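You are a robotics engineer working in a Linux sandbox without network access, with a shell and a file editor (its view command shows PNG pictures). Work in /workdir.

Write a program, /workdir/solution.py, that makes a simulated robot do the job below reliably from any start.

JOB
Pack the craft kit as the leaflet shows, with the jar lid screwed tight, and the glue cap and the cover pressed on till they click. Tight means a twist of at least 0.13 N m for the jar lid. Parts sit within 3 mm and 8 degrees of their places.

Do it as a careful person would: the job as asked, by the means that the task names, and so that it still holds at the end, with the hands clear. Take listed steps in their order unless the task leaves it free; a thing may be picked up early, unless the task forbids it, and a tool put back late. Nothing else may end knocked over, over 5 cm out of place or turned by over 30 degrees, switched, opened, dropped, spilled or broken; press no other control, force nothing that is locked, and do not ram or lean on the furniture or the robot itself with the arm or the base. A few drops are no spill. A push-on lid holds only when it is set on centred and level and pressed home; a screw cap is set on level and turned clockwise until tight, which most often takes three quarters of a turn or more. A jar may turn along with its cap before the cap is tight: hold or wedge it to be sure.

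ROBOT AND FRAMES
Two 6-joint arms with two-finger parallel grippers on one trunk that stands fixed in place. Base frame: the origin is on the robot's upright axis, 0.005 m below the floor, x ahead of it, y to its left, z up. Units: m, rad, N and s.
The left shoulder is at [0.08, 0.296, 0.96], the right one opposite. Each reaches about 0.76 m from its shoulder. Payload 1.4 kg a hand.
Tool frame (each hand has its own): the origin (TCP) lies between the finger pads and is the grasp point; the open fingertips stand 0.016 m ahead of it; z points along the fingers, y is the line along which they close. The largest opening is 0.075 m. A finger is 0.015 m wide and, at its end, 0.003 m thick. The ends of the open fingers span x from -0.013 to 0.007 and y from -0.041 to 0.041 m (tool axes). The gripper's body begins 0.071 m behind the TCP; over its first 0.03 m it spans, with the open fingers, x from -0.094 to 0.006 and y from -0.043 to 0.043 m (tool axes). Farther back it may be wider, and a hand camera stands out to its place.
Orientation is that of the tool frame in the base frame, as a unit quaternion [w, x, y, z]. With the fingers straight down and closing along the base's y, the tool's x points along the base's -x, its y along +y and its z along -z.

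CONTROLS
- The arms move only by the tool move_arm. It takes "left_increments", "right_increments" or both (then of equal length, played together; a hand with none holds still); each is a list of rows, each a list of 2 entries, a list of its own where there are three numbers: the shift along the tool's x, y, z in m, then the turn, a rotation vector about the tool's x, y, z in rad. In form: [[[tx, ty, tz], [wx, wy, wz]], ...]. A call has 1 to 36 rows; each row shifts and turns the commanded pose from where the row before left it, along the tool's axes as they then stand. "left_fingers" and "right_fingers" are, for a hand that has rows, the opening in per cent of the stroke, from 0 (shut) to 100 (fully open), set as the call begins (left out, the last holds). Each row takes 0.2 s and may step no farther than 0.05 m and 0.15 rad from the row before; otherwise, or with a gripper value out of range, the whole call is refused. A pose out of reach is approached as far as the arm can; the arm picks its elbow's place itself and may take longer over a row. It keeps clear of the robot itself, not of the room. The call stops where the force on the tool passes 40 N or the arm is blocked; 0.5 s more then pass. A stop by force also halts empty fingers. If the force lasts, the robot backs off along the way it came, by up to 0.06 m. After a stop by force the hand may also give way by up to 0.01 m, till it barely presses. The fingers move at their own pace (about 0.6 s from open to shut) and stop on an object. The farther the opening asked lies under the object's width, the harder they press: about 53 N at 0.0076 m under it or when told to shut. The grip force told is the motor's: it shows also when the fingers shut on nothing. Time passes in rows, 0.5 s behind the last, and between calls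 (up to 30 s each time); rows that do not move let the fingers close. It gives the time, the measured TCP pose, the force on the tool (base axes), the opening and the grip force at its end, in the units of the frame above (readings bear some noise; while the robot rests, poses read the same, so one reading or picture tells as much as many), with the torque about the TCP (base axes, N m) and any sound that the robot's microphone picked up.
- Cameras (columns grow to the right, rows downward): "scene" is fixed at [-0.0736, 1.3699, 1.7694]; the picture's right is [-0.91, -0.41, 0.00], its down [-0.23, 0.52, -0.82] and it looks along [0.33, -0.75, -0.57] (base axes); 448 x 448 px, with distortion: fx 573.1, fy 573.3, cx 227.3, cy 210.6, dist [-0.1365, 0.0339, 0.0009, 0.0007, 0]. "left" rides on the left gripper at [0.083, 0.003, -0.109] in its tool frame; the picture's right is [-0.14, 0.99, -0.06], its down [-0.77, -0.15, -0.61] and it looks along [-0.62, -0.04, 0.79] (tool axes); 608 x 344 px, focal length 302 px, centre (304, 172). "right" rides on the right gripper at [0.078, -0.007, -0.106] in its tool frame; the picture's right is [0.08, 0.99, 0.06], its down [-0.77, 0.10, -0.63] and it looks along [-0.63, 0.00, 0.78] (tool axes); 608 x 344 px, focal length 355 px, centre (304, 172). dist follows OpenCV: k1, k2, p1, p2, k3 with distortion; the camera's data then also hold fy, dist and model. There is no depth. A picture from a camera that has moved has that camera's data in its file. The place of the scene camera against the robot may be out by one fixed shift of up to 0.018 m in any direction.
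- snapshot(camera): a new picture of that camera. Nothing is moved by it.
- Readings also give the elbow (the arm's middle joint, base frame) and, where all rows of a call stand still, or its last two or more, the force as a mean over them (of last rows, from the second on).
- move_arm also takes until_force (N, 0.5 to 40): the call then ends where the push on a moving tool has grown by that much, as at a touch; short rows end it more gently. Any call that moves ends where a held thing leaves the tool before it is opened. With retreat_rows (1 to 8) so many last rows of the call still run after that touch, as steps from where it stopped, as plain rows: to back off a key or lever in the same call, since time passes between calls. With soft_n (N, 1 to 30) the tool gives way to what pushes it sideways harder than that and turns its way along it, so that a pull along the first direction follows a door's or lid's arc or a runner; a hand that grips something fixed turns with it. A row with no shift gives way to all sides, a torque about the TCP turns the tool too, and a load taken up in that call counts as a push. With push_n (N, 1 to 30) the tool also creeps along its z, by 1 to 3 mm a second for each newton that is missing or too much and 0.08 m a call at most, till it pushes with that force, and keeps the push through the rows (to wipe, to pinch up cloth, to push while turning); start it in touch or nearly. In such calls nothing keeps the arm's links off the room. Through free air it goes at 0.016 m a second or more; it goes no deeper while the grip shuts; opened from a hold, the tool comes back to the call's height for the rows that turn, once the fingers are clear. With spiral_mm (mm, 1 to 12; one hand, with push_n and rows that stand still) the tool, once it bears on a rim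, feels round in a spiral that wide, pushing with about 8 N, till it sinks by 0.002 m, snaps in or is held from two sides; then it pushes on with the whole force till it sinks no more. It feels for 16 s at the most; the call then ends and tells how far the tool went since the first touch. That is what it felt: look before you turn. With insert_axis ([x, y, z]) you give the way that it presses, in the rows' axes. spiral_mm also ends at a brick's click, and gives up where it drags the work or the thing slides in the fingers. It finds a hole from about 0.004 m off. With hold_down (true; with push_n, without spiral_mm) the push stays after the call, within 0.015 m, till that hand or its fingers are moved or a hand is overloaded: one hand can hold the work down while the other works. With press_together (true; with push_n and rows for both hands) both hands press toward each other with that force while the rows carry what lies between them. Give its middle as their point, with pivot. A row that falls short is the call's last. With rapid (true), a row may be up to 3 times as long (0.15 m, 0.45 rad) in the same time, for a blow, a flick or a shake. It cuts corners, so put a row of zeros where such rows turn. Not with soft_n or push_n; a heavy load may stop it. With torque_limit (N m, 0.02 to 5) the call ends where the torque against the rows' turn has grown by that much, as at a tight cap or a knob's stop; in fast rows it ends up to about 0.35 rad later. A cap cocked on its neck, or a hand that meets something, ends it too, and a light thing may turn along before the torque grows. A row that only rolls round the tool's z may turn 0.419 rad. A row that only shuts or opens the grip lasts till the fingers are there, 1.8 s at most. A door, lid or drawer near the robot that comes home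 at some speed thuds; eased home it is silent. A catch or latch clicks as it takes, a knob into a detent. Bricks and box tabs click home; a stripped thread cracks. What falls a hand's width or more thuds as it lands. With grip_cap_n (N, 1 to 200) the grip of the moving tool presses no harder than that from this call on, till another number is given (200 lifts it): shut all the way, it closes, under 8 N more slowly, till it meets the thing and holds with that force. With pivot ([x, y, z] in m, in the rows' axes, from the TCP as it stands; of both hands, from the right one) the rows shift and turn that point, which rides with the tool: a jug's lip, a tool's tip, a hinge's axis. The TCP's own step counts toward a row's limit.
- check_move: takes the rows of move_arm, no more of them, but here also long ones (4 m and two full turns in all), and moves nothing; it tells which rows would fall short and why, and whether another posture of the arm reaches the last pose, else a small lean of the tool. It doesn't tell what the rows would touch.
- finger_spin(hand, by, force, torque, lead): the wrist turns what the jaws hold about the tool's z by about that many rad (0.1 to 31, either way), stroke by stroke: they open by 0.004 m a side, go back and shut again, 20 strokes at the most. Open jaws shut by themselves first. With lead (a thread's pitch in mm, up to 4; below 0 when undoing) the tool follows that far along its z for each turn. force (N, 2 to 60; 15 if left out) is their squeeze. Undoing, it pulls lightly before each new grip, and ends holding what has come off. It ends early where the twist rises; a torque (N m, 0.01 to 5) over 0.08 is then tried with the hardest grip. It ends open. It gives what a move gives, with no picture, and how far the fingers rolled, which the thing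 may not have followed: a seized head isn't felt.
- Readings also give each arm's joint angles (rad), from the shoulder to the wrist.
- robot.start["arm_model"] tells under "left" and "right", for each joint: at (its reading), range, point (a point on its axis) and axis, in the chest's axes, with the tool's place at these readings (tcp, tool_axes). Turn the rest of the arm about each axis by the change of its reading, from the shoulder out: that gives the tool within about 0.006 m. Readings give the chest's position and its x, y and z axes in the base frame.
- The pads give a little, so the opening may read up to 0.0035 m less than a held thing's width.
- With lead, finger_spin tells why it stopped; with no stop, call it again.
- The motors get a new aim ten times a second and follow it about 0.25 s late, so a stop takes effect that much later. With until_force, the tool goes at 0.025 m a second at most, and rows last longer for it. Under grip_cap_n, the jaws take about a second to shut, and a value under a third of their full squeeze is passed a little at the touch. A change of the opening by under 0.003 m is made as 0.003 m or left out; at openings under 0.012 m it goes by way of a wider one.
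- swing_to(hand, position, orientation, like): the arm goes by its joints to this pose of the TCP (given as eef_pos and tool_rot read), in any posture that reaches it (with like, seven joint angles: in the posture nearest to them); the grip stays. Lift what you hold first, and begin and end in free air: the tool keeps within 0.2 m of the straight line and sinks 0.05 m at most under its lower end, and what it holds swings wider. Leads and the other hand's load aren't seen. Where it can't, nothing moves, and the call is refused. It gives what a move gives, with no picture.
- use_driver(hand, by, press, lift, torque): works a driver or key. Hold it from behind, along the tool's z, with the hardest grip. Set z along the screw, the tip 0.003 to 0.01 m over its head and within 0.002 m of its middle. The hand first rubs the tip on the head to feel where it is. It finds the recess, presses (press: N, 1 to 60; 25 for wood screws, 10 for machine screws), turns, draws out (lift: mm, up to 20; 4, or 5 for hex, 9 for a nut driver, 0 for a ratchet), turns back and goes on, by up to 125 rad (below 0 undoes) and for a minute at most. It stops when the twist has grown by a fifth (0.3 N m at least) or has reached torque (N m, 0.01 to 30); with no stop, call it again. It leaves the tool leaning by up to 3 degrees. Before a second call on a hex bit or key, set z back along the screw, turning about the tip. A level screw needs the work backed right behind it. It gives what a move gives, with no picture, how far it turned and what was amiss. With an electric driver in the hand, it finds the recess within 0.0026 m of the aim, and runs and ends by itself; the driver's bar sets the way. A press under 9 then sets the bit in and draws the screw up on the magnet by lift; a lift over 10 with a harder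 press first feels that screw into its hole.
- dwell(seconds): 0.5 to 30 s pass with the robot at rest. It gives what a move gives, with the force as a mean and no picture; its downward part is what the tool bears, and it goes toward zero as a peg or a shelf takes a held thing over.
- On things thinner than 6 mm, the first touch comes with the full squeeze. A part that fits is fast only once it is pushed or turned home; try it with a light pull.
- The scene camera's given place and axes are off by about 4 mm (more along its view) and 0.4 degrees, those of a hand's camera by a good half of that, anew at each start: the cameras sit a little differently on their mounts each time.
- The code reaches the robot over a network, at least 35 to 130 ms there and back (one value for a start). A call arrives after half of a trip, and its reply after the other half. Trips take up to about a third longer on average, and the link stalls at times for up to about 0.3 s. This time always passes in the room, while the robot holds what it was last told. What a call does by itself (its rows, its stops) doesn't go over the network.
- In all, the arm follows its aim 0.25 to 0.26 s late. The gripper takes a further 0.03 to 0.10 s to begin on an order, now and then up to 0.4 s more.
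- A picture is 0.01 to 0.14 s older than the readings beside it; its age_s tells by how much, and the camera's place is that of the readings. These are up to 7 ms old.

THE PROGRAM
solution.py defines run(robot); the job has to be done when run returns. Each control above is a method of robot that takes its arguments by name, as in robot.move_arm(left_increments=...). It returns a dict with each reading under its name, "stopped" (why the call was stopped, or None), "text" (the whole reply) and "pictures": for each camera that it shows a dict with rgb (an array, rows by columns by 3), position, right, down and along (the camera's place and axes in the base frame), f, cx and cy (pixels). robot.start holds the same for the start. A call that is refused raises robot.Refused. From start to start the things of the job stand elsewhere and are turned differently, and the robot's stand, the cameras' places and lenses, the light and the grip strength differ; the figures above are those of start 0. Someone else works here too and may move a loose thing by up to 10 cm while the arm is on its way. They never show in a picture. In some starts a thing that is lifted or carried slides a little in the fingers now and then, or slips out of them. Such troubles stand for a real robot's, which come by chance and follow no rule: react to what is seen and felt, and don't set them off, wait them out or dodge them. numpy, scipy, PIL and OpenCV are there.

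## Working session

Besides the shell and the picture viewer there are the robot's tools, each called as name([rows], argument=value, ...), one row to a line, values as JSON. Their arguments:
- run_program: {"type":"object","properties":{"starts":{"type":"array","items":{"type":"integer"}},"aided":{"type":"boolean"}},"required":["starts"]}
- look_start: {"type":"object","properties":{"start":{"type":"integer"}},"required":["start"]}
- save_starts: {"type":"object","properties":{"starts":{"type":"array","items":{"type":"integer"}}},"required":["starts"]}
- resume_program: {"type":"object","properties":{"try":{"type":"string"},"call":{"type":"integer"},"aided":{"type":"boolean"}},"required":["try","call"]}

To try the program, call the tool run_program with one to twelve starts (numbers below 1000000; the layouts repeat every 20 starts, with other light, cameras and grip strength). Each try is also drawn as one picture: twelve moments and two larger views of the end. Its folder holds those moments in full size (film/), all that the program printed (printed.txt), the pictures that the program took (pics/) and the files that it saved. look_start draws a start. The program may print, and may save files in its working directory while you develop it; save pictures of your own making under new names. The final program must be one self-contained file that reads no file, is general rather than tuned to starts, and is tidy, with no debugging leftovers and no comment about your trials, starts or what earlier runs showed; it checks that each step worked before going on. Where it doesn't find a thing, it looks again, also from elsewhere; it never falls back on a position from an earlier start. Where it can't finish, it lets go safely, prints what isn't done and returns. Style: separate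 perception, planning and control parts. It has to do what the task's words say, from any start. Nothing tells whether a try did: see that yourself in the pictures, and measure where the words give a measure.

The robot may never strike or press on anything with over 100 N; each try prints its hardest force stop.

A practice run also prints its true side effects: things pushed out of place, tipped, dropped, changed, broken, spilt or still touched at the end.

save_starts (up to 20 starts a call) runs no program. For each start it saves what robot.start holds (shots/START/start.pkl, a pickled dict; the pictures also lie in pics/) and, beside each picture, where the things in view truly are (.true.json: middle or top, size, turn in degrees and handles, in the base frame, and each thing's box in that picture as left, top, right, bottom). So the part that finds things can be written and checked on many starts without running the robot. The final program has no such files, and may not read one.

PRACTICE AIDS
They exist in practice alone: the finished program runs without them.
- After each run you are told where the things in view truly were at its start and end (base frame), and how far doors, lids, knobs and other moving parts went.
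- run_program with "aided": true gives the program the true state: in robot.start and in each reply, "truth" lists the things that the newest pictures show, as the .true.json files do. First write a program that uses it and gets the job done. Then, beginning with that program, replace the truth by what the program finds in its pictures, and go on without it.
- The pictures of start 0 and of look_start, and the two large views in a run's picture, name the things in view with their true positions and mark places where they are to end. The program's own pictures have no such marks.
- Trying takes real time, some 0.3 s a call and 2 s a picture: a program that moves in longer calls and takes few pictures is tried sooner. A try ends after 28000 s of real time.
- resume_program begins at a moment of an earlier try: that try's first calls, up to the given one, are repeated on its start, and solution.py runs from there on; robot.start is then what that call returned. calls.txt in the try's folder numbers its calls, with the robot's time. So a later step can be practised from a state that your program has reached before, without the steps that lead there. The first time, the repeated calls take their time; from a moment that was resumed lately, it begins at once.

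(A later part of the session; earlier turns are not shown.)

run_program(starts=[169,171,172,173,175,176,177,179,181,187,198,200], aided=true)

```text
start 169: the program ran to its end; ended at 1055 s after 674 calls; force stops 0; side effects: none; picture: runs/042_start169/film.png
truly, at the start (base frame, m): kit base middle [0.566, 0.092, 0.755], turned -93.0 degrees; chalk pastel middle [0.46, -0.1, 0.742], turned -180.0 degrees; chalk pastel middle [0.508, 0.263, 0.742], turned 179.0 degrees; chalk pastel middle [0.35, -0.044, 0.742], turned -72.0 degrees; chalk pastel middle [0.703, 0.172, 0.742], turned -157.0 degrees; glue bottle middle [0.458, 0.108, 0.764], turned -84.0 degrees; glitter jar middle [0.475, 0.315, 0.756], turned 70.0 degrees; yarn spool middle [0.452, 0.198, 0.755], turned -25.0 degrees; sticker roll middle [0.692, 0.35, 0.745], turned 176.0 degrees; stamp block middle [0.437, -0.017, 0.748], turned 172.0 degrees; bottle cap middle [0.371, 0.459, 0.745], turned 105.0 degrees; jar lid middle [0.593, 0.482, 0.74], turned -100.0 degrees; kit cover middle [0.605, -0.267, 0.785], turned 137.0 degrees; venus ball middle [0.376, 0.731, 0.76], turned -51.0 degrees; saturn ball middle [0.434, 0.71, 0.764], turned -67.0 degrees; neptune ball middle [0.343, 0.783, 0.763], turned -48.0 degrees
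truly, at the end (base frame, m): kit base middle [0.375, 0.039, 0.755], turned -90.0 degrees; chalk pastel middle [0.349, 0.128, 0.752], turned -90.0 degrees; chalk pastel middle [0.35, 0.096, 0.752], turned 90.0 degrees; chalk pastel middle [0.351, 0.064, 0.752], turned -90.0 degrees; chalk pastel middle [0.351, 0.031, 0.752], turned -90.0 degrees; glue bottle middle [0.414, 0.121, 0.774], turned -95.0 degrees; glitter jar middle [0.415, 0.06, 0.766], turned -25.0 degrees; yarn spool middle [0.415, -0.001, 0.772], turned -60.0 degrees; sticker roll middle [0.375, -0.043, 0.761], turned 59.0 degrees; stamp block middle [0.337, -0.005, 0.758], turned 90.0 degrees; bottle cap middle [0.414, 0.121, 0.799], turned 73.0 degrees; jar lid middle [0.415, 0.06, 0.785], turned 66.0 degrees; kit cover middle [0.375, 0.039, 0.79], turned -90.0 degrees

start 171: the program ran to its end; ended at 816 s after 505 calls; force stops 0; side effects: none; picture: runs/042_start171/film.png
truly, at the start (base frame, m): kit base middle [0.492, -0.108, 0.758], turned -96.0 degrees; chalk pastel middle [0.581, 0.106, 0.745], turned -8.0 degrees; chalk pastel middle [0.68, -0.034, 0.745], turned 81.0 degrees; chalk pastel middle [0.409, 0.105, 0.745], turned -175.0 degrees; chalk pastel middle [0.343, -0.44, 0.745], turned 157.0 degrees; glue bottle middle [0.488, 0.13, 0.767], turned 30.0 degrees; glitter jar middle [0.527, -0.304, 0.759], turned 40.0 degrees; yarn spool middle [0.501, 0.228, 0.758], turned 24.0 degrees; sticker roll middle [0.328, -0.007, 0.747], turned 90.0 degrees; stamp block middle [0.336, 0.084, 0.751], turned 148.0 degrees; bottle cap middle [0.618, 0.213, 0.747], turned -84.0 degrees; jar lid middle [0.347, -0.193, 0.743], turned 52.0 degrees; kit cover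 middle [0.532, -0.473, 0.788], turned 169.0 degrees; venus ball middle [0.408, 0.556, 0.763], turned -89.0 degrees; saturn ball middle [0.484, 0.511, 0.767], turned -90.0 degrees; neptune ball middle [0.423, 0.615, 0.765], turned -95.0 degrees
truly, at the end (base frame, m): kit base middle [0.418, -0.148, 0.758], turned -98.0 degrees; chalk pastel middle [0.405, -0.054, 0.755], turned -98.0 degrees; chalk pastel middle [0.401, -0.087, 0.755], turned 82.0 degrees; chalk pastel middle [0.396, -0.119, 0.755], turned 82.0 degrees; chalk pastel middle [0.392, -0.152, 0.755], turned -98.0 degrees; glue bottle middle [0.47, -0.069, 0.777], turned 8.0 degrees; glitter jar middle [0.461, -0.132, 0.769], turned 12.0 degrees; yarn spool middle [0.452, -0.192, 0.775], turned 18.0 degrees; sticker roll middle [0.405, -0.23, 0.764], turned -3.0 degrees; stamp block middle [0.373, -0.188, 0.761], turned 82.0 degrees; bottle cap middle [0.47, -0.069, 0.803], turned 167.0 degrees; jar lid middle [0.461, -0.132, 0.788], turned -63.0 degrees; kit cover middle [0.418, -0.148, 0.793], turned -98.0 degrees; venus ball middle [0.408, 0.556, 0.763], turned -89.0 degrees; saturn ball middle [0.484, 0.511, 0.767], turned -90.0 degrees

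start 172: the program ran to its end; ended at 759 s after 503 calls; force stops 0; side effects: none; picture: runs/042_start172/film.png
truly, at the start (base frame, m): kit base middle [0.462, -0.082, 0.768], turned -94.0 degrees; chalk pastel middle [0.323, -0.348, 0.756], turned -103.0 degrees; chalk pastel middle [0.313, -0.595, 0.756], turned 42.0 degrees; chalk pastel middle [0.597, -0.133, 0.756], turned 115.0 degrees; chalk pastel middle [0.474, -0.286, 0.756], turned 84.0 degrees; glue bottle middle [0.611, -0.296, 0.777], turned 109.0 degrees; glitter jar middle [0.337, -0.213, 0.769], turned 169.0 degrees; yarn spool middle [0.304, -0.438, 0.768], turned 131.0 degrees; sticker roll middle [0.613, 0.052, 0.758], turned -138.0 degrees; stamp block middle [0.302, 0.038, 0.761], turned 143.0 degrees; bottle cap middle [0.342, -0.046, 0.758], turned -63.0 degrees; jar lid middle [0.408, 0.195, 0.754], turned 52.0 degrees; kit cover middle [0.496, -0.453, 0.796], turned -110.0 degrees
truly, at the end (base frame, m): kit base middle [0.384, -0.083, 0.768], turned -106.0 degrees; chalk pastel middle [0.385, 0.006, 0.765], turned -106.0 degrees; chalk pastel middle [0.376, -0.024, 0.765], turned 74.0 degrees; chalk pastel middle [0.368, -0.054, 0.765], turned 73.0 degrees; chalk pastel middle [0.359, -0.083, 0.765], turned 74.0 degrees; glue bottle middle [0.442, -0.018, 0.786], turned 142.0 degrees; glitter jar middle [0.426, -0.074, 0.778], turned 93.0 degrees; yarn spool middle [0.409, -0.129, 0.784], turned -174.0 degrees; sticker roll middle [0.36, -0.158, 0.774], turned -177.0 degrees; stamp block middle [0.336, -0.114, 0.77], turned 164.0 degrees; bottle cap middle [0.442, -0.018, 0.81], turned -117.0 degrees; jar lid middle [0.426, -0.074, 0.796], turned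 21.0 degrees; kit cover middle [0.384, -0.083, 0.801], turned -107.0 degrees; saturn ball middle [0.538, 0.405, 0.778], turned -120.0 degrees

start 173: the program ran to its end; ended at 796 s after 526 calls; force stops 0; side effects: none; picture: runs/042_start173/film.png
truly, at the start (base frame, m): kit base middle [0.538, -0.159, 0.767], turned -89.0 degrees; chalk pastel middle [0.374, 0.12, 0.755], turned -151.0 degrees; chalk pastel middle [0.339, 0.187, 0.755], turned 169.0 degrees; chalk pastel middle [0.601, 0.073, 0.755], turned -99.0 degrees; chalk pastel middle [0.271, 0.03, 0.755], turned -94.0 degrees; glue bottle middle [0.499, 0.077, 0.776], turned 171.0 degrees; glitter jar middle [0.669, -0.013, 0.768], turned -9.0 degrees; yarn spool middle [0.219, -0.343, 0.767], turned -147.0 degrees; sticker roll middle [0.366, -0.042, 0.757], turned 152.0 degrees; stamp block middle [0.31, -0.182, 0.761], turned 3.0 degrees; bottle cap middle [0.392, -0.172, 0.757], turned -6.0 degrees; jar lid middle [0.22, -0.449, 0.753], turned 52.0 degrees; kit cover middle [0.461, -0.484, 0.795], turned -27.0 degrees; saturn ball middle [0.379, 0.384, 0.777], turned -82.0 degrees
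truly, at the end (base frame, m): kit base middle [0.422, -0.182, 0.767], turned -78.0 degrees; chalk pastel middle [0.382, -0.103, 0.764], turned -78.0 degrees; chalk pastel middle [0.388, -0.133, 0.764], turned 102.0 degrees; chalk pastel middle [0.395, -0.163, 0.764], turned -78.0 degrees; chalk pastel middle [0.401, -0.193, 0.764], turned -78.0 degrees; glue bottle middle [0.443, -0.097, 0.785], turned 143.0 degrees; glitter jar middle [0.455, -0.154, 0.777], turned -64.0 degrees; yarn spool middle [0.468, -0.211, 0.783], turned -74.0 degrees; sticker roll middle [0.438, -0.257, 0.773], turned 16.0 degrees; stamp block middle [0.395, -0.231, 0.77], turned 12.0 degrees; bottle cap middle [0.443, -0.097, 0.809], turned 7.0 degrees; jar lid middle [0.455, -0.154, 0.795], turned -55.0 degrees; kit cover middle [0.422, -0.182, 0.8], turned 102.0 degrees; saturn ball middle [0.379, 0.384, 0.777], turned -82.0 degrees; jupiter ball middle [0.462, 0.394, 0.783], turned -110.0 degrees; mercury ball middle [0.432, 0.495, 0.771], turned -73.0 degrees

start 175: the program ran to its end; ended at 845 s after 516 calls; force stops 0; side effects: none; picture: runs/042_start175/film.png
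truly, at the start (base frame, m): kit base middle [0.473, -0.04, 0.763], turned -86.0 degrees; chalk pastel middle [0.429, 0.267, 0.751], turned 172.0 degrees; chalk pastel middle [0.662, 0.132, 0.751], turned -119.0 degrees; chalk pastel middle [0.586, 0.252, 0.751], turned -133.0 degrees; chalk pastel middle [0.658, 0.336, 0.751], turned -97.0 degrees; glue bottle middle [0.294, -0.264, 0.773], turned 129.0 degrees; glitter jar middle [0.604, 0.084, 0.764], turned 111.0 degrees; yarn spool middle [0.605, -0.008, 0.764], turned -65.0 degrees; sticker roll middle [0.361, 0.267, 0.753], turned 143.0 degrees; stamp block middle [0.295, -0.306, 0.757], turned -86.0 degrees; bottle cap middle [0.524, 0.323, 0.753], turned 45.0 degrees; jar lid middle [0.293, -0.078, 0.749], turned -137.0 degrees; kit cover middle [0.465, -0.301, 0.793], turned 177.0 degrees; venus ball middle [0.409, 0.604, 0.769], turned -54.0 degrees; saturn ball middle [0.463, 0.637, 0.773], turned -40.0 degrees; neptune ball middle [0.395, 0.689, 0.771], turned -64.0 degrees
truly, at the end (base frame, m): kit base middle [0.391, 0.022, 0.763], turned -74.0 degrees; chalk pastel middle [0.343, 0.1, 0.76], turned 106.0 degrees; chalk pastel middle [0.352, 0.069, 0.76], turned -74.0 degrees; chalk pastel middle [0.361, 0.038, 0.76], turned -74.0 degrees; chalk pastel middle [0.37, 0.008, 0.76], turned -74.0 degrees; glue bottle middle [0.406, 0.111, 0.782], turned 127.0 degrees; glitter jar middle [0.422, 0.053, 0.774], turned 5.0 degrees; yarn spool middle [0.44, -0.004, 0.78], turned -82.0 degrees; sticker roll middle [0.413, -0.056, 0.77], turned 78.0 degrees; stamp block middle [0.367, -0.032, 0.766], turned 16.0 degrees; bottle cap middle [0.406, 0.111, 0.807], turned 29.0 degrees; jar lid middle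 [0.422, 0.053, 0.793], turned 26.0 degrees; kit cover middle [0.391, 0.022, 0.798], turned -74.0 degrees
the glitter jar has moved

start 176: the program ran to its end; ended at 879 s after 541 calls; force stops 0; side effects: none; picture: runs/042_start176/film.png
truly, at the start (base frame, m): kit base middle [0.433, 0.037, 0.769], turned 22.0 degrees; chalk pastel middle [0.276, 0.16, 0.756], turned 115.0 degrees; chalk pastel middle [0.506, 0.187, 0.756], turned 111.0 degrees; chalk pastel middle [0.31, 0.304, 0.756], turned 148.0 degrees; chalk pastel middle [0.386, 0.297, 0.756], turned -127.0 degrees; glue bottle middle [0.312, -0.402, 0.779], turned 168.0 degrees; glitter jar middle [0.648, -0.001, 0.77], turned -127.0 degrees; yarn spool middle [0.323, -0.188, 0.77], turned -83.0 degrees; sticker roll middle [0.578, 0.22, 0.759], turned -164.0 degrees; stamp block middle [0.661, 0.068, 0.762], turned -120.0 degrees; bottle cap middle [0.614, 0.158, 0.759], turned -15.0 degrees; jar lid middle [0.349, -0.244, 0.754], turned -118.0 degrees; kit cover middle [0.501, -0.268, 0.799], turned 156.0 degrees
truly, at the end (base frame, m): kit base middle [0.39, 0.004, 0.769], turned 21.0 degrees; chalk pastel middle [0.315, -0.052, 0.766], turned 21.0 degrees; chalk pastel middle [0.345, -0.041, 0.766], turned 21.0 degrees; chalk pastel middle [0.376, -0.029, 0.766], turned 21.0 degrees; chalk pastel middle [0.406, -0.018, 0.766], turned -159.0 degrees; glue bottle middle [0.298, 0.011, 0.788], turned -164.0 degrees; glitter jar middle [0.356, 0.033, 0.78], turned 119.0 degrees; yarn spool middle [0.413, 0.056, 0.786], turned -67.0 degrees; sticker roll middle [0.468, 0.032, 0.776], turned 168.0 degrees; stamp block middle [0.445, -0.017, 0.772], turned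 -69.0 degrees; bottle cap middle [0.298, 0.011, 0.813], turned -92.0 degrees; jar lid middle [0.356, 0.033, 0.799], turned 7.0 degrees; kit cover middle [0.39, 0.004, 0.804], turned -159.0 degrees

start 177: the program ran to its end; ended at 836 s after 534 calls; force stops 0; side effects: none; picture: runs/042_start177/film.png
truly, at the start (base frame, m): kit base middle [0.405, -0.136, 0.763], turned -83.0 degrees; chalk pastel middle [0.211, -0.072, 0.75], turned 46.0 degrees; chalk pastel middle [0.429, 0.109, 0.75], turned 60.0 degrees; chalk pastel middle [0.486, 0.098, 0.75], turned 154.0 degrees; chalk pastel middle [0.537, -0.041, 0.75], turned -38.0 degrees; glue bottle middle [0.231, 0.193, 0.772], turned 124.0 degrees; glitter jar middle [0.318, 0.166, 0.764], turned 92.0 degrees; yarn spool middle [0.207, -0.23, 0.763], turned -139.0 degrees; sticker roll middle [0.379, 0.026, 0.753], turned 156.0 degrees; stamp block middle [0.538, -0.135, 0.756], turned -2.0 degrees; bottle cap middle [0.252, 0.08, 0.753], turned -135.0 degrees; jar lid middle [0.293, -0.189, 0.749], turned 83.0 degrees; kit cover middle [0.39, -0.448, 0.792], turned -41.0 degrees; leaflet middle [0.726, -0.103, 0.882], turned -92.0 degrees
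truly, at the end (base frame, m): kit base middle [0.416, -0.137, 0.763], turned -83.0 degrees; chalk pastel middle [0.381, -0.052, 0.76], turned 97.0 degrees; chalk pastel middle [0.385, -0.084, 0.76], turned 97.0 degrees; chalk pastel middle [0.389, -0.116, 0.76], turned 97.0 degrees; chalk pastel middle [0.392, -0.147, 0.76], turned -83.0 degrees; glue bottle middle [0.445, -0.052, 0.782], turned -106.0 degrees; glitter jar middle [0.451, -0.111, 0.774], turned -12.0 degrees; yarn spool middle [0.459, -0.171, 0.78], turned -26.0 degrees; sticker roll middle [0.424, -0.217, 0.769], turned 44.0 degrees; stamp block middle [0.383, -0.185, 0.766], turned 7.0 degrees; bottle cap middle [0.445, -0.052, 0.806], turned -170.0 degrees; jar lid middle [0.451, -0.111, 0.792], turned -25.0 degrees; kit cover middle [0.416, -0.137, 0.797], turned -83.0 degrees
the hand doesn't get to its place
the spool has moved
the glitter jar isn't where it was
stopped in row 6 (right hand): the held thing left the tool; the commanded pose is now the measured one

start 179: the program ran to its end; ended at 765 s after 469 calls; force stops 0; side effects: none; picture: runs/042_start179/film.png
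truly, at the start (base frame, m): kit base middle [0.441, 0.102, 0.765], turned -70.0 degrees; chalk pastel middle [0.368, 0.263, 0.752], turned 29.0 degrees; chalk pastel middle [0.416, 0.511, 0.752], turned -107.0 degrees; chalk pastel middle [0.303, -0.129, 0.752], turned -38.0 degrees; chalk pastel middle [0.469, 0.26, 0.752], turned 100.0 degrees; glue bottle middle [0.314, 0.391, 0.774], turned -76.0 degrees; glitter jar middle [0.307, 0.25, 0.766], turned 115.0 degrees; yarn spool middle [0.582, 0.01, 0.765], turned 80.0 degrees; sticker roll middle [0.3, 0.12, 0.754], turned 131.0 degrees; stamp block middle [0.328, -0.333, 0.758], turned -83.0 degrees; bottle cap middle [0.242, 0.428, 0.754], turned -82.0 degrees; jar lid middle [0.441, 0.362, 0.75], turned 143.0 degrees; kit cover middle [0.52, -0.209, 0.794], turned 79.0 degrees; venus ball middle [0.345, 0.707, 0.77], turned -88.0 degrees; jupiter ball middle [0.511, 0.69, 0.779], turned -73.0 degrees; saturn ball middle [0.459, 0.753, 0.774], turned -51.0 degrees
truly, at the end (base frame, m): kit base middle [0.387, 0.042, 0.765], turned -72.0 degrees; chalk pastel middle [0.337, 0.118, 0.762], turned 108.0 degrees; chalk pastel middle [0.347, 0.088, 0.762], turned -72.0 degrees; chalk pastel middle [0.357, 0.057, 0.762], turned -72.0 degrees; chalk pastel middle [0.366, 0.027, 0.762], turned 108.0 degrees; glue bottle middle [0.399, 0.131, 0.783], turned -121.0 degrees; glitter jar middle [0.418, 0.074, 0.775], turned 129.0 degrees; yarn spool middle [0.436, 0.018, 0.781], turned 68.0 degrees; sticker roll middle [0.411, -0.035, 0.771], turned -49.0 degrees; stamp block middle [0.365, -0.012, 0.767], turned -72.0 degrees; bottle cap middle [0.399, 0.131, 0.808], turned -83.0 degrees; jar lid middle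 [0.418, 0.074, 0.794], turned 178.0 degrees; kit cover middle [0.387, 0.042, 0.799], turned 108.0 degrees

start 181: the program ran to its end; ended at 971 s after 632 calls; force stops 0; side effects: none; picture: runs/042_start181/film.png
truly, at the start (base frame, m): kit base middle [0.67, 0.087, 0.75], turned 104.0 degrees; chalk pastel middle [0.457, 0.024, 0.737], turned -156.0 degrees; chalk pastel middle [0.414, -0.068, 0.737], turned -64.0 degrees; chalk pastel middle [0.431, 0.273, 0.737], turned 19.0 degrees; chalk pastel middle [0.641, 0.495, 0.737], turned 26.0 degrees; glue bottle middle [0.595, 0.357, 0.759], turned -99.0 degrees; glitter jar middle [0.58, 0.266, 0.751], turned 36.0 degrees; yarn spool middle [0.401, 0.384, 0.75], turned -160.0 degrees; sticker roll middle [0.504, 0.316, 0.74], turned 36.0 degrees; stamp block middle [0.457, 0.208, 0.743], turned 38.0 degrees; bottle cap middle [0.442, 0.106, 0.74], turned -85.0 degrees; jar lid middle [0.383, -0.127, 0.736], turned -29.0 degrees; kit cover middle [0.582, -0.214, 0.778], turned 106.0 degrees; venus ball middle [0.447, 0.707, 0.756], turned -97.0 degrees; saturn ball middle [0.507, 0.713, 0.76], turned -86.0 degrees; neptune ball middle [0.412, 0.796, 0.758], turned -117.0 degrees
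truly, at the end (base frame, m): kit base middle [0.428, 0.05, 0.75], turned 93.0 degrees; chalk pastel middle [0.458, -0.034, 0.747], turned 93.0 degrees; chalk pastel middle [0.456, -0.003, 0.747], turned -87.0 degrees; chalk pastel middle [0.454, 0.028, 0.747], turned 93.0 degrees; chalk pastel middle [0.452, 0.058, 0.747], turned -87.0 degrees; glue bottle middle [0.396, -0.032, 0.768], turned -145.0 degrees; glitter jar middle [0.392, 0.028, 0.76], turned -76.0 degrees; yarn spool middle [0.387, 0.086, 0.766], turned 143.0 degrees; sticker roll middle [0.423, 0.129, 0.756], turned 20.0 degrees; stamp block middle [0.462, 0.095, 0.753], turned 3.0 degrees; bottle cap middle [0.396, -0.032, 0.792], turned -100.0 degrees; jar lid middle [0.392, 0.028, 0.778], turned -15.0 degrees; kit cover middle [0.428, 0.05, 0.783], turned 93.0 degrees
the hand doesn't get to its place

start 187: the program ran to its end; ended at 901 s after 578 calls; force stops 0; side effects: none; picture: runs/042_start187/film.png
truly, at the start (base frame, m): kit base middle [0.481, 0.108, 0.753], turned 118.0 degrees; chalk pastel middle [0.421, 0.299, 0.741], turned 169.0 degrees; chalk pastel middle [0.624, 0.021, 0.741], turned -36.0 degrees; chalk pastel middle [0.33, 0.29, 0.741], turned 49.0 degrees; glue bottle middle [0.404, -0.096, 0.763], turned -102.0 degrees; glitter jar middle [0.303, 0.053, 0.754], turned -116.0 degrees; yarn spool middle [0.291, 0.179, 0.754], turned -110.0 degrees; sticker roll middle [0.544, 0.351, 0.743], turned -66.0 degrees; stamp block middle [0.558, 0.255, 0.747], turned -150.0 degrees; bottle cap middle [0.534, -0.111, 0.743], turned -7.0 degrees; jar lid middle [0.654, -0.097, 0.739], turned -171.0 degrees; kit cover middle [0.767, -0.321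, 0.783], turned 121.0 degrees; saturn ball middle [0.155, 0.466, 0.763], turned -51.0 degrees; jupiter ball middle [0.242, 0.531, 0.768], turned -21.0 degrees
truly, at the end (base frame, m): kit base middle [0.419, 0.056, 0.753], turned 94.0 degrees; chalk pastel middle [0.451, -0.031, 0.75], turned 94.0 degrees; chalk pastel middle [0.448, 0.001, 0.751], turned -86.0 degrees; chalk pastel middle [0.446, 0.033, 0.751], turned -86.0 degrees; chalk pastel middle [0.443, 0.065, 0.751], turned 94.0 degrees; glue bottle middle [0.386, -0.028, 0.772], turned -109.0 degrees; glitter jar middle [0.381, 0.033, 0.764], turned -144.0 degrees; yarn spool middle [0.377, 0.093, 0.771], turned -103.0 degrees; sticker roll middle [0.414, 0.138, 0.76], turned -108.0 degrees; stamp block middle [0.455, 0.102, 0.756], turned -176.0 degrees; bottle cap middle [0.386, -0.028, 0.797], turned 7.0 degrees; jar lid middle [0.381, 0.033, 0.783], turned 51.0 degrees; kit cover middle [0.419, 0.056, 0.788], turned 94.0 degrees; saturn ball middle [0.155, 0.466, 0.763], turned -51.0 degrees; jupiter ball middle [0.242, 0.531, 0.768], turned -21.0 degrees
the cover isn't where it was

start 198: the program ran to its end; ended at 926 s after 596 calls; force stops 0; side effects: none; picture: runs/042_start198/film.png
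truly, at the start (base frame, m): kit base middle [0.495, 0.14, 0.764], turned -37.0 degrees; chalk pastel middle [0.691, 0.133, 0.752], turned 119.0 degrees; chalk pastel middle [0.515, -0.231, 0.752], turned -118.0 degrees; chalk pastel middle [0.71, 0.017, 0.752], turned 36.0 degrees; chalk pastel middle [0.546, -0.111, 0.752], turned -164.0 degrees; glue bottle middle [0.352, 0.333, 0.774], turned -147.0 degrees; glitter jar middle [0.401, 0.057, 0.765], turned -148.0 degrees; yarn spool middle [0.456, -0.136, 0.765], turned -21.0 degrees; sticker roll middle [0.276, 0.159, 0.754], turned -147.0 degrees; stamp block middle [0.387, -0.032, 0.758], turned -8.0 degrees; jar lid middle [0.18, 0.225, 0.75], turned -131.0 degrees; kit cover middle [0.747, -0.151, 0.794], turned -171.0 degrees
truly, at the end (base frame, m): kit base middle [0.395, 0.024, 0.764], turned -50.0 degrees; chalk pastel middle [0.319, 0.076, 0.761], turned 130.0 degrees; chalk pastel middle [0.339, 0.052, 0.761], turned -50.0 degrees; chalk pastel middle [0.36, 0.027, 0.761], turned 130.0 degrees; chalk pastel middle [0.38, 0.003, 0.761], turned -50.0 degrees; glue bottle middle [0.372, 0.112, 0.783], turned -145.0 degrees; glitter jar middle [0.412, 0.066, 0.775], turned 142.0 degrees; yarn spool middle [0.451, 0.019, 0.782], turned -1.0 degrees; sticker roll middle [0.447, -0.039, 0.771], turned -146.0 degrees; stamp block middle [0.394, -0.035, 0.767], turned -50.0 degrees; bottle cap middle [0.372, 0.112, 0.808], turned -114.0 degrees; jar lid middle [0.412, 0.066, 0.794], turned 58.0 degrees; kit cover middle [0.395, 0.024, 0.799], turned -50.0 degrees; venus ball middle [0.039, 0.511, 0.77], turned -44.0 degrees; jupiter ball middle [0.187, 0.605, 0.779], turned -62.0 degrees

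start 200: the program ran to its end; ended at 1095 s after 691 calls; force stops 0; side effects: none; picture: runs/042_start200/film.png
truly, at the start (base frame, m): kit base middle [0.588, 0.074, 0.764], turned -92.0 degrees; chalk pastel middle [0.464, 0.04, 0.752], turned -100.0 degrees; chalk pastel middle [0.415, -0.121, 0.752], turned 105.0 degrees; chalk pastel middle [0.414, 0.426, 0.752], turned 3.0 degrees; chalk pastel middle [0.472, 0.243, 0.752], turned -157.0 degrees; glue bottle middle [0.67, 0.228, 0.773], turned 165.0 degrees; glitter jar middle [0.417, 0.175, 0.765], turned -108.0 degrees; yarn spool middle [0.345, 0.202, 0.765], turned -150.0 degrees; sticker roll middle [0.47, -0.014, 0.754], turned 114.0 degrees; stamp block middle [0.578, 0.331, 0.758], turned -127.0 degrees; bottle cap middle [0.363, -0.214, 0.754], turned -15.0 degrees; jar lid middle [0.78, -0.135, 0.75], turned 38.0 degrees; kit cover middle [0.546, -0.215, 0.793], turned -65.0 degrees; venus ball middle [0.359, 0.626, 0.77], turned -89.0 degrees
truly, at the end (base frame, m): kit base middle [0.399, 0.058, 0.764], turned -87.0 degrees; chalk pastel middle [0.369, 0.144, 0.762], turned -87.0 degrees; chalk pastel middle [0.371, 0.112, 0.762], turned -87.0 degrees; chalk pastel middle [0.373, 0.081, 0.762], turned 93.0 degrees; chalk pastel middle [0.375, 0.05, 0.762], turned -87.0 degrees; glue bottle middle [0.432, 0.141, 0.783], turned 124.0 degrees; glitter jar middle [0.436, 0.081, 0.775], turned -116.0 degrees; yarn spool middle [0.44, 0.022, 0.781], turned -163.0 degrees; sticker roll middle [0.404, -0.021, 0.771], turned 71.0 degrees; stamp block middle [0.364, 0.014, 0.767], turned 93.0 degrees; bottle cap middle [0.432, 0.141, 0.807], turned 39.0 degrees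; jar lid middle [0.436, 0.081, 0.793], turned 82.0 degrees; kit cover middle [0.399, 0.058, 0.798], turned -86.0 degrees
```

```bash
cd /workdir/dev; ./summ 042; for s in 177 181; do n=$(grep -n "get to its place" /workdir/runs/042_start$s/log.txt | cut -d: -f1); ./ctx 042_start$s $((n-22)),$((n+4)) xx | tail -11; done
```

```text
== 042_start169 moves 27 gauges 54 sunk 13
1601:END [] cpu108
== 042_start171 moves 21 gauges 47 sunk 13
1398:END [] cpu102
== 042_start172 moves 20 gauges 50 sunk 13
1272:END [] cpu100
== 042_start173 moves 20 gauges 56 sunk 14
1487:END [] cpu97
== 042_start175 moves 21 gauges 51 sunk 13
904:SETBACK the glitter jar has moved
1449:END [] cpu110
== 042_start176 moves 22 gauges 49 sunk 13
1400:END [] cpu103
== 042_start177 moves 21 gauges 52 sunk 15
627:SETBACK the hand doesn't get to its place
669:SETBACK the spool has moved
804: DOUBT spool False TRUE [0.6 0.9] z[ 0.6 40.6] tilt0 yaw55.0
993:SETBACK the glitter jar isn't where it was
1482: DOUBT grey chalk False TRUE [0. 1.] z[ 0.3 14.3] tilt0 yaw180.0
1526:  !#494 move r n26 t772.4 [ 386.8 -405.8  949.1] F [ 0.8  0.7 -0.4] Mz 0.0 o 0.0  stopped in row 6 (right hand): the held thing left the tool; the commanded pose is now the measured one
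1527:SETBACK stopped in row 6 (right hand): the held thing left the tool; the commanded pose is now the measured one
1545: DOUBT grey chalk False TRUE [0. 1.] z[ 0.3 14.3] tilt0 yaw180.0
1631:END [] cpu106
== 042_start179 moves 18 gauges 54 sunk 13
1341:END [] cpu107
== 042_start181 moves 25 gauges 50 sunk 14
492:SETBACK the hand doesn't get to its place
500: DOUBT pink chalk False TRUE [-31.8   0.7] z[ 0.5 14.5] tilt0 yaw0.0
1449: DOUBT glue cap False TRUE [ 0.2 -1.6] z[ 1.4 19.4] tilt0 yaw-192.0
1530:END [] cpu106
== 042_start187 moves 24 gauges 50 sunk 13
1582:SETBACK the cover isn't where it was
1802:END [] cpu125
== 042_start198 moves 24 gauges 49 sunk 13
1413:END [] cpu119
== 042_start200 moves 30 gauges 53 sunk 13
1591: DOUBT orange chalk False TRUE [ 0.9 -0.8] z[-0.5 14.5] tilt0 yaw0.0
1700:END [] cpu143
 gauge [ 0.7 8.9 22.5 11.8 -1.6 -0. ] TRUE [-0.4 1. ] z[23.6 65.6] tilt1 yaw-3.0
 #188 move r n7 t277.4 [ 467. -166.8 820.4] F [-4. -3.5 -0.3] Mz -0.01 o 0.0317 uf 
 #189 move r n5 t279.1 [ 467.5 -166.7 819.8] F [ 5.6 4.9 -1. ] Mz -0.03 o 0.0317 uf 
 #190 move r n2 t280.0 [ 466.9 -167.7 819.3] F [-4.8 -3.3 0.1] Mz -0.01 o 0.0317 uf 
 #191 move r n2 t281.0 [ 466.9 -167.7 819.6] F [4.9 3.4 0.6] Mz -0.02 o 0.0317 uf 
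SETBACK the hand doesn't get to its place
 #192 move r n7 t283.0 [ 481.9 -157.6 840.6] F [-1.6 -1.5 -0.9] Mz 0.01 o 0.0317 
 #193 move r n17 t287.0 [ 204.8 -236. 811. ] F [ 1.1 1.1 -1.8] Mz 0.02 o 0.0317 
 #194 move l n7 t298.6 [649.6 501.7 768.6] F [-5.1 -1.2 0.6] Mz 0.01 o 0.0748 uf 
 #195 move l n3 t300.3 [648.3 501.1 765.5] F [6.2 2.3 0.8] Mz 0.0 o 0.0616 {'grip_cap_n': 25} 
 #197 move l n2 t301.6 [648.2 501.3 765.4] F [-0.4 0.1 -0.4] Mz 0.0 o 0.0747 
 #198 move l n6 t303.3 [650.8 503.5 778. ] F [-2.3 -1.2 1. ] Mz 0.04 o 0.0747 uf 
 #199 move l n6 t305.1 [648. 501.8 768.8] F [-3.3 -1.3 1. ] Mz 0.05 o 0.0747 uf 
 #200 move l n3 t306.2 [648.5 501.8 770.9] F [-3.7 -1.1 1.4] Mz -0.04 o 0.0747 uf 
 #201 move l n3 t307.4 [647.2 500.4 768.8] F [-0.7 -1.1 -0.6] Mz 0.02 o 0.0747 uf 
SETBACK the hand doesn't get to its place
 #202 move l n2 t308.3 [647.2 500.4 769. ] F [-0.9 -1.2 -0.7] Mz 0.04 o 0.0747 
 #203 move l n7 t310.3 [644.7 499.7 811.4] F [ 1. 0.8 -0.1] Mz -0.01 o 0.0747 
 #204 move l n14 t313.8 [502.4 425. 918.2] F [-1.3 -0.1 -1.9] Mz 0.0 o 0.0106 
```

```bash
cd /workdir/dev; ./ctx 042_start177 560,627 spool | head -40;  ./ctx 042_start181 470,530 "pink" | head -50
```

```text
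 fit 70 spool q0.28 c0.02 sh0.73 n121 [-0. 0.3 6. 5.8 -0.8 -0. ]
 fit 70 spool q0.38 c0.10 sh0.76 n121 [ 0.2 2.5 5.5 -0.3 0. 0. ]
 gauge [-0.3 0.4 26.8 0.2 0.1 -0. ] TRUE [-0.4 1. ] z[26.6 68.6] tilt1 yaw-4.0
 #182 move r n7 t268.6 [ 455.5 -172.2 813.8] F [-1.4 -1. 0.7] Mz -0.03 o 0.0317 
 fit 71 spool q0.61 c0.09 sh0.69 n110 [ 0.1 -0. 0.1 0.1 -0. -0. ]
 fit 71 spool q0.61 c0.09 sh0.69 n109 [ 0.1 -0. 0.6 0.6 -0.1 -0. ]
 gaugeS [-0.5 0.1 18.9 0. 0.3 -0. ] TRUE [ 0.4 -0.1] z[18.6 60.6] tilt1 yaw-4.0
 #184 move r n11 t271.9 [ 455.4 -171.5 795.2] F [0.5 0.6 2. ] Mz 0.02 o 0.0317 
 fit 72 spool q0.55 c0.10 sh0.69 n109 [ 0.1 -0.2 0.5 0. -0. 0. ]
 fit 72 spool q0.55 c0.10 sh0.68 n108 [ 0.1 -0.2 1. 0.4 -0.1 0. ]
 gaugeS [ 0.9 8.9 -0.8 11.9 -2. -0. ] TRUE [-0.6 0. ] z[ 0.6 41.6] tilt1 yaw-3.0
 #186 move r n8 t274.6 [ 456. -171.9 819.9] F [-0.1 0. -2.2] Mz 0.04 o 0.0317 
 fit 73 spool q0.66 c0.01 sh0.69 n93 [-0. 0.1 -0.3 0. -0. -0. ]
 fit 73 spool q0.66 c0.01 sh0.69 n93 [-0. 0.1 -0.3 0. -0. -0. ]
 gauge [ 0.7 8.9 22.5 11.8 -1.6 -0. ] TRUE [-0.4 1. ] z[23.6 65.6] tilt1 yaw-3.0
 #188 move r n7 t277.4 [ 467. -166.8 820.4] F [-4. -3.5 -0.3] Mz -0.01 o 0.0317 uf 
 #189 move r n5 t279.1 [ 467.5 -166.7 819.8] F [ 5.6 4.9 -1. ] Mz -0.03 o 0.0317 uf 
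 #190 move r n2 t280.0 [ 466.9 -167.7 819.3] F [-4.8 -3.3 0.1] Mz -0.01 o 0.0317 uf 
 #191 move r n2 t281.0 [ 466.9 -167.7 819.6] F [4.9 3.4 0.6] Mz -0.02 o 0.0317 uf 
SETBACK the hand doesn't get to its place
 DONE grey chalk TRUE [-0.6 0.7] z[ 0.5 14.5] tilt0 yaw0.0
MOVE @188 pink chalk seat left lean27 w66 cost2.0 [626.3 511. ] [445.7 57.2] cpu66
 #189 move l n18 t294.4 [634.3 501.2 790.8] F [0.8 0.8 0.3] Mz 0.07 o 0.0748 
 fit 71 pink chalk q0.74 c0.49 sh1.00 n219 [ 3.6 -0.1 -3.4 -0. 0.1 1.9]
 #191 move l n2 t295.5 [642.3 500.2 781.1] F [-6.6 -2.2 0.9] Mz -0.04 o 0.0748 
 #192 move l n2 t296.4 [641.8 500.6 779.6] F [-6.7 -2.6 0.7] Mz -0.03 o 0.0748 
 fit 72 pink chalk q0.77 c0.25 sh1.00 n214 [ 3.5 -0.8 1.5 -0.1 0.2 -0.8]
 #194 move l n7 t298.6 [649.6 501.7 768.6] F [-5.1 -1.2 0.6] Mz 0.01 o 0.0748 uf 
 #195 move l n3 t300.3 [648.3 501.1 765.5] F [6.2 2.3 0.8] Mz 0.0 o 0.0616 {'grip_cap_n': 25} 
 fit 73 pink chalk q0.80 c0.02 sh0.73 n156 [ 3.3 1.5 3.8 -0.1 0.1 0. ]
 fit 73 pink chalk q0.81 c0.02 sh0.73 n156 [ 0.1 0. -0.1 -0.1 0.1 0. ]
 #197 move l n2 t301.6 [648.2 501.3 765.4] F [-0.4 0.1 -0.4] Mz 0.0 o 0.0747 
 #198 move l n6 t303.3 [650.8 503.5 778. ] F [-2.3 -1.2 1. ] Mz 0.04 o 0.0747 uf 
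 #199 move l n6 t305.1 [648. 501.8 768.8] F [-3.3 -1.3 1. ] Mz 0.05 o 0.0747 uf 
 #200 move l n3 t306.2 [648.5 501.8 770.9] F [-3.7 -1.1 1.4] Mz -0.04 o 0.0747 uf 
 #201 move l n3 t307.4 [647.2 500.4 768.8] F [-0.7 -1.1 -0.6] Mz 0.02 o 0.0747 uf 
SETBACK the hand doesn't get to its place
 #202 move l n2 t308.3 [647.2 500.4 769. ] F [-0.9 -1.2 -0.7] Mz 0.04 o 0.0747 
 #203 move l n7 t310.3 [644.7 499.7 811.4] F [ 1. 0.8 -0.1] Mz -0.01 o 0.0747 
 #204 move l n14 t313.8 [502.4 425. 918.2] F [-1.3 -0.1 -1.9] Mz 0.0 o 0.0106 
 fit 74 pink chalk q0.76 c0.00 sh1.00 n157 [ 0.8 -1. 9.2 4. 1.5 -1.3]
 fit 74 pink chalk q0.56 c0.00 sh1.00 n162 [ 0.4 -1.6 0.2 -0. 0. 0.6]
 DOUBT pink chalk False TRUE [-31.8 0.7] z[ 0.5 14.5] tilt0 yaw0.0
 FIND {'pink chalk': [620.0, 510.0]}
MOVE @205 pink chalk relay left lean34 w66 cost2.1 [620.4 510.1] [475. 425.] cpu68
 #206 move l n14 t318.2 [626.6 496.1 789.7] F [-0.1 -0.2 1.8] Mz -0.02 o 0.0748 
 fit 75 pink chalk q0.79 c0.81 sh1.00 n216 [-0.6 4. -3.1 0.1 -0.1 0.3]
 #208 move l n2 t319.3 [626.9 503.5 775.7] F [-6. -2.8 1.5] Mz 0.02 o 0.0748 
 #209 move l n2 t320.2 [628.6 504.2 777.4] F [-5.5 -2.1 1.7] Mz 0.0 o 0.0748 
 fit 76 pink chalk q0.75 c0.32 sh1.00 n213 [ 0.4 0.2 -3.1 0.1 0.1 -0.7]
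 #211 move l n8 t322.6 [636.4 508. 762.8] F [-6.1 -2.4 2. ] Mz 0.05 o 0.0748 uf 
 #212 move l n3 t323.7 [635.8 506.6 761.3] F [ 1.1 1.5 -1.4] Mz -0.05 o 0.0748 uf 
 #213 move l n3 t324.9 [635.1 506.9 763.8] F [-1. -0.3 -1.2] Mz 0.02 o 0.0748 uf 
 #214 move l n3 t326.8 [635.5 507.7 765. ] F [1.9 1.2 0.4] Mz 0.02 o 0.0615 {'grip_cap_n': 25} 
 fit 77 pink chalk q0.74 c0.09 sh0.80 n170 [ 1.9 0.7 2.8 -0.1 0.1 0. ]
 fit 77 pink chalk q0.75 c0.09 sh0.80 n170 [ 0. -0. -0. -0.1 0.1 0. ]
 #216 move l n8 t329.1 [635.2 507.2 787.8] F [-0.5 0.1 -0.9] Mz -0.02 o 0.0615 
 fit 78 pink chalk q0.79 c0.09 sh0.80 n170 [-1.2 -0.5 0.3 -0. 0.1 0. ]
 fit 78 pink chalk q0.82 c0.08 sh0.80 n170 [-2. -0.8 0.5 -0.9 1.7 0. ]
 #218 move l n13 t332.4 [485. 416.8 785.8] F [0. 0.2 2.2] Mz -0.01 o 0.0615 
 fit 79 pink chalk q0.80 c0.21 sh0.80 n170 [ 0.2 0.1 -0.1 -0. 0.1 0. ]
 fit 79 pink chalk q0.82 c0.20 sh0.80 n170 [-0.5 -0.2 0.1 -0.7 1.5 -0. ]
 #220 move l n8 t334.7 [487.3 415.9 764.4] F [-2.3 -0.2 1.9] Mz -0.03 o 0.0615 uf 
 #221 move l n6 t336.4 [489.4 417.4 759.6] F [-4.5 -2.5 10.3] Mz 0.05 o 0.0615 
 #222 move l n5 t338.0 [500.9 420.6 766.3] F [ 1. -0.3 0.4] Mz 0.0 o 0.0615 
```

```bash
cd /workdir; ls; wc -l src/*.py; cd dev; ./ctx 042_start177 560,627 base | cut -c1-220
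```

```text
dev
pics
runs
shots
solution.py
src
start0
v
   163 src/s0_common.py
   123 src/s1_shapes.py
   132 src/s1b_kit.py
   188 src/s2_track.py
   103 src/s3_calib.py
   346 src/s4_find.py
   484 src/s5_plan.py
   510 src/s6_control.py
  2049 total
 gauge [-0.3 0.4 26.8 0.2 0.1 -0. ] TRUE [-0.4 1. ] z[26.6 68.6] tilt1 yaw-4.0
 #182 move r n7 t268.6 [ 455.5 -172.2 813.8] F [-1.4 -1. 0.7] Mz -0.03 o 0.0317 
 fit 71 base q0.67 c1.00 sh0.54 n606 [ 1.1 0. -0.3 -0.1 0.2 -0.1]
 gaugeS [-0.5 0.1 18.9 0. 0.3 -0. ] TRUE [ 0.4 -0.1] z[18.6 60.6] tilt1 yaw-4.0
 #184 move r n11 t271.9 [ 455.4 -171.5 795.2] F [0.5 0.6 2. ] Mz 0.02 o 0.0317 
 fit 72 base q0.65 c1.00 sh0.50 n547 [ 0.4 0. -0.2 -0.1 0.5 -0.1]
 gaugeS [ 0.9 8.9 -0.8 11.9 -2. -0. ] TRUE [-0.6 0. ] z[ 0.6 41.6] tilt1 yaw-3.0
 #186 move r n8 t274.6 [ 456. -171.9 819.9] F [-0.1 0. -2.2] Mz 0.04 o 0.0317 
 fit 73 base q0.66 c1.00 sh0.55 n616 [ 0.4 -0.3 0.6 -0.1 0.1 -0. ]
 gauge [ 0.7 8.9 22.5 11.8 -1.6 -0. ] TRUE [-0.4 1. ] z[23.6 65.6] tilt1 yaw-3.0
 #188 move r n7 t277.4 [ 467. -166.8 820.4] F [-4. -3.5 -0.3] Mz -0.01 o 0.0317 uf 
 #189 move r n5 t279.1 [ 467.5 -166.7 819.8] F [ 5.6 4.9 -1. ] Mz -0.03 o 0.0317 uf 
 #190 move r n2 t280.0 [ 466.9 -167.7 819.3] F [-4.8 -3.3 0.1] Mz -0.01 o 0.0317 uf 
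 #191 move r n2 t281.0 [ 466.9 -167.7 819.6] F [4.9 3.4 0.6] Mz -0.02 o 0.0317 uf 
SETBACK the hand doesn't get to its place
```

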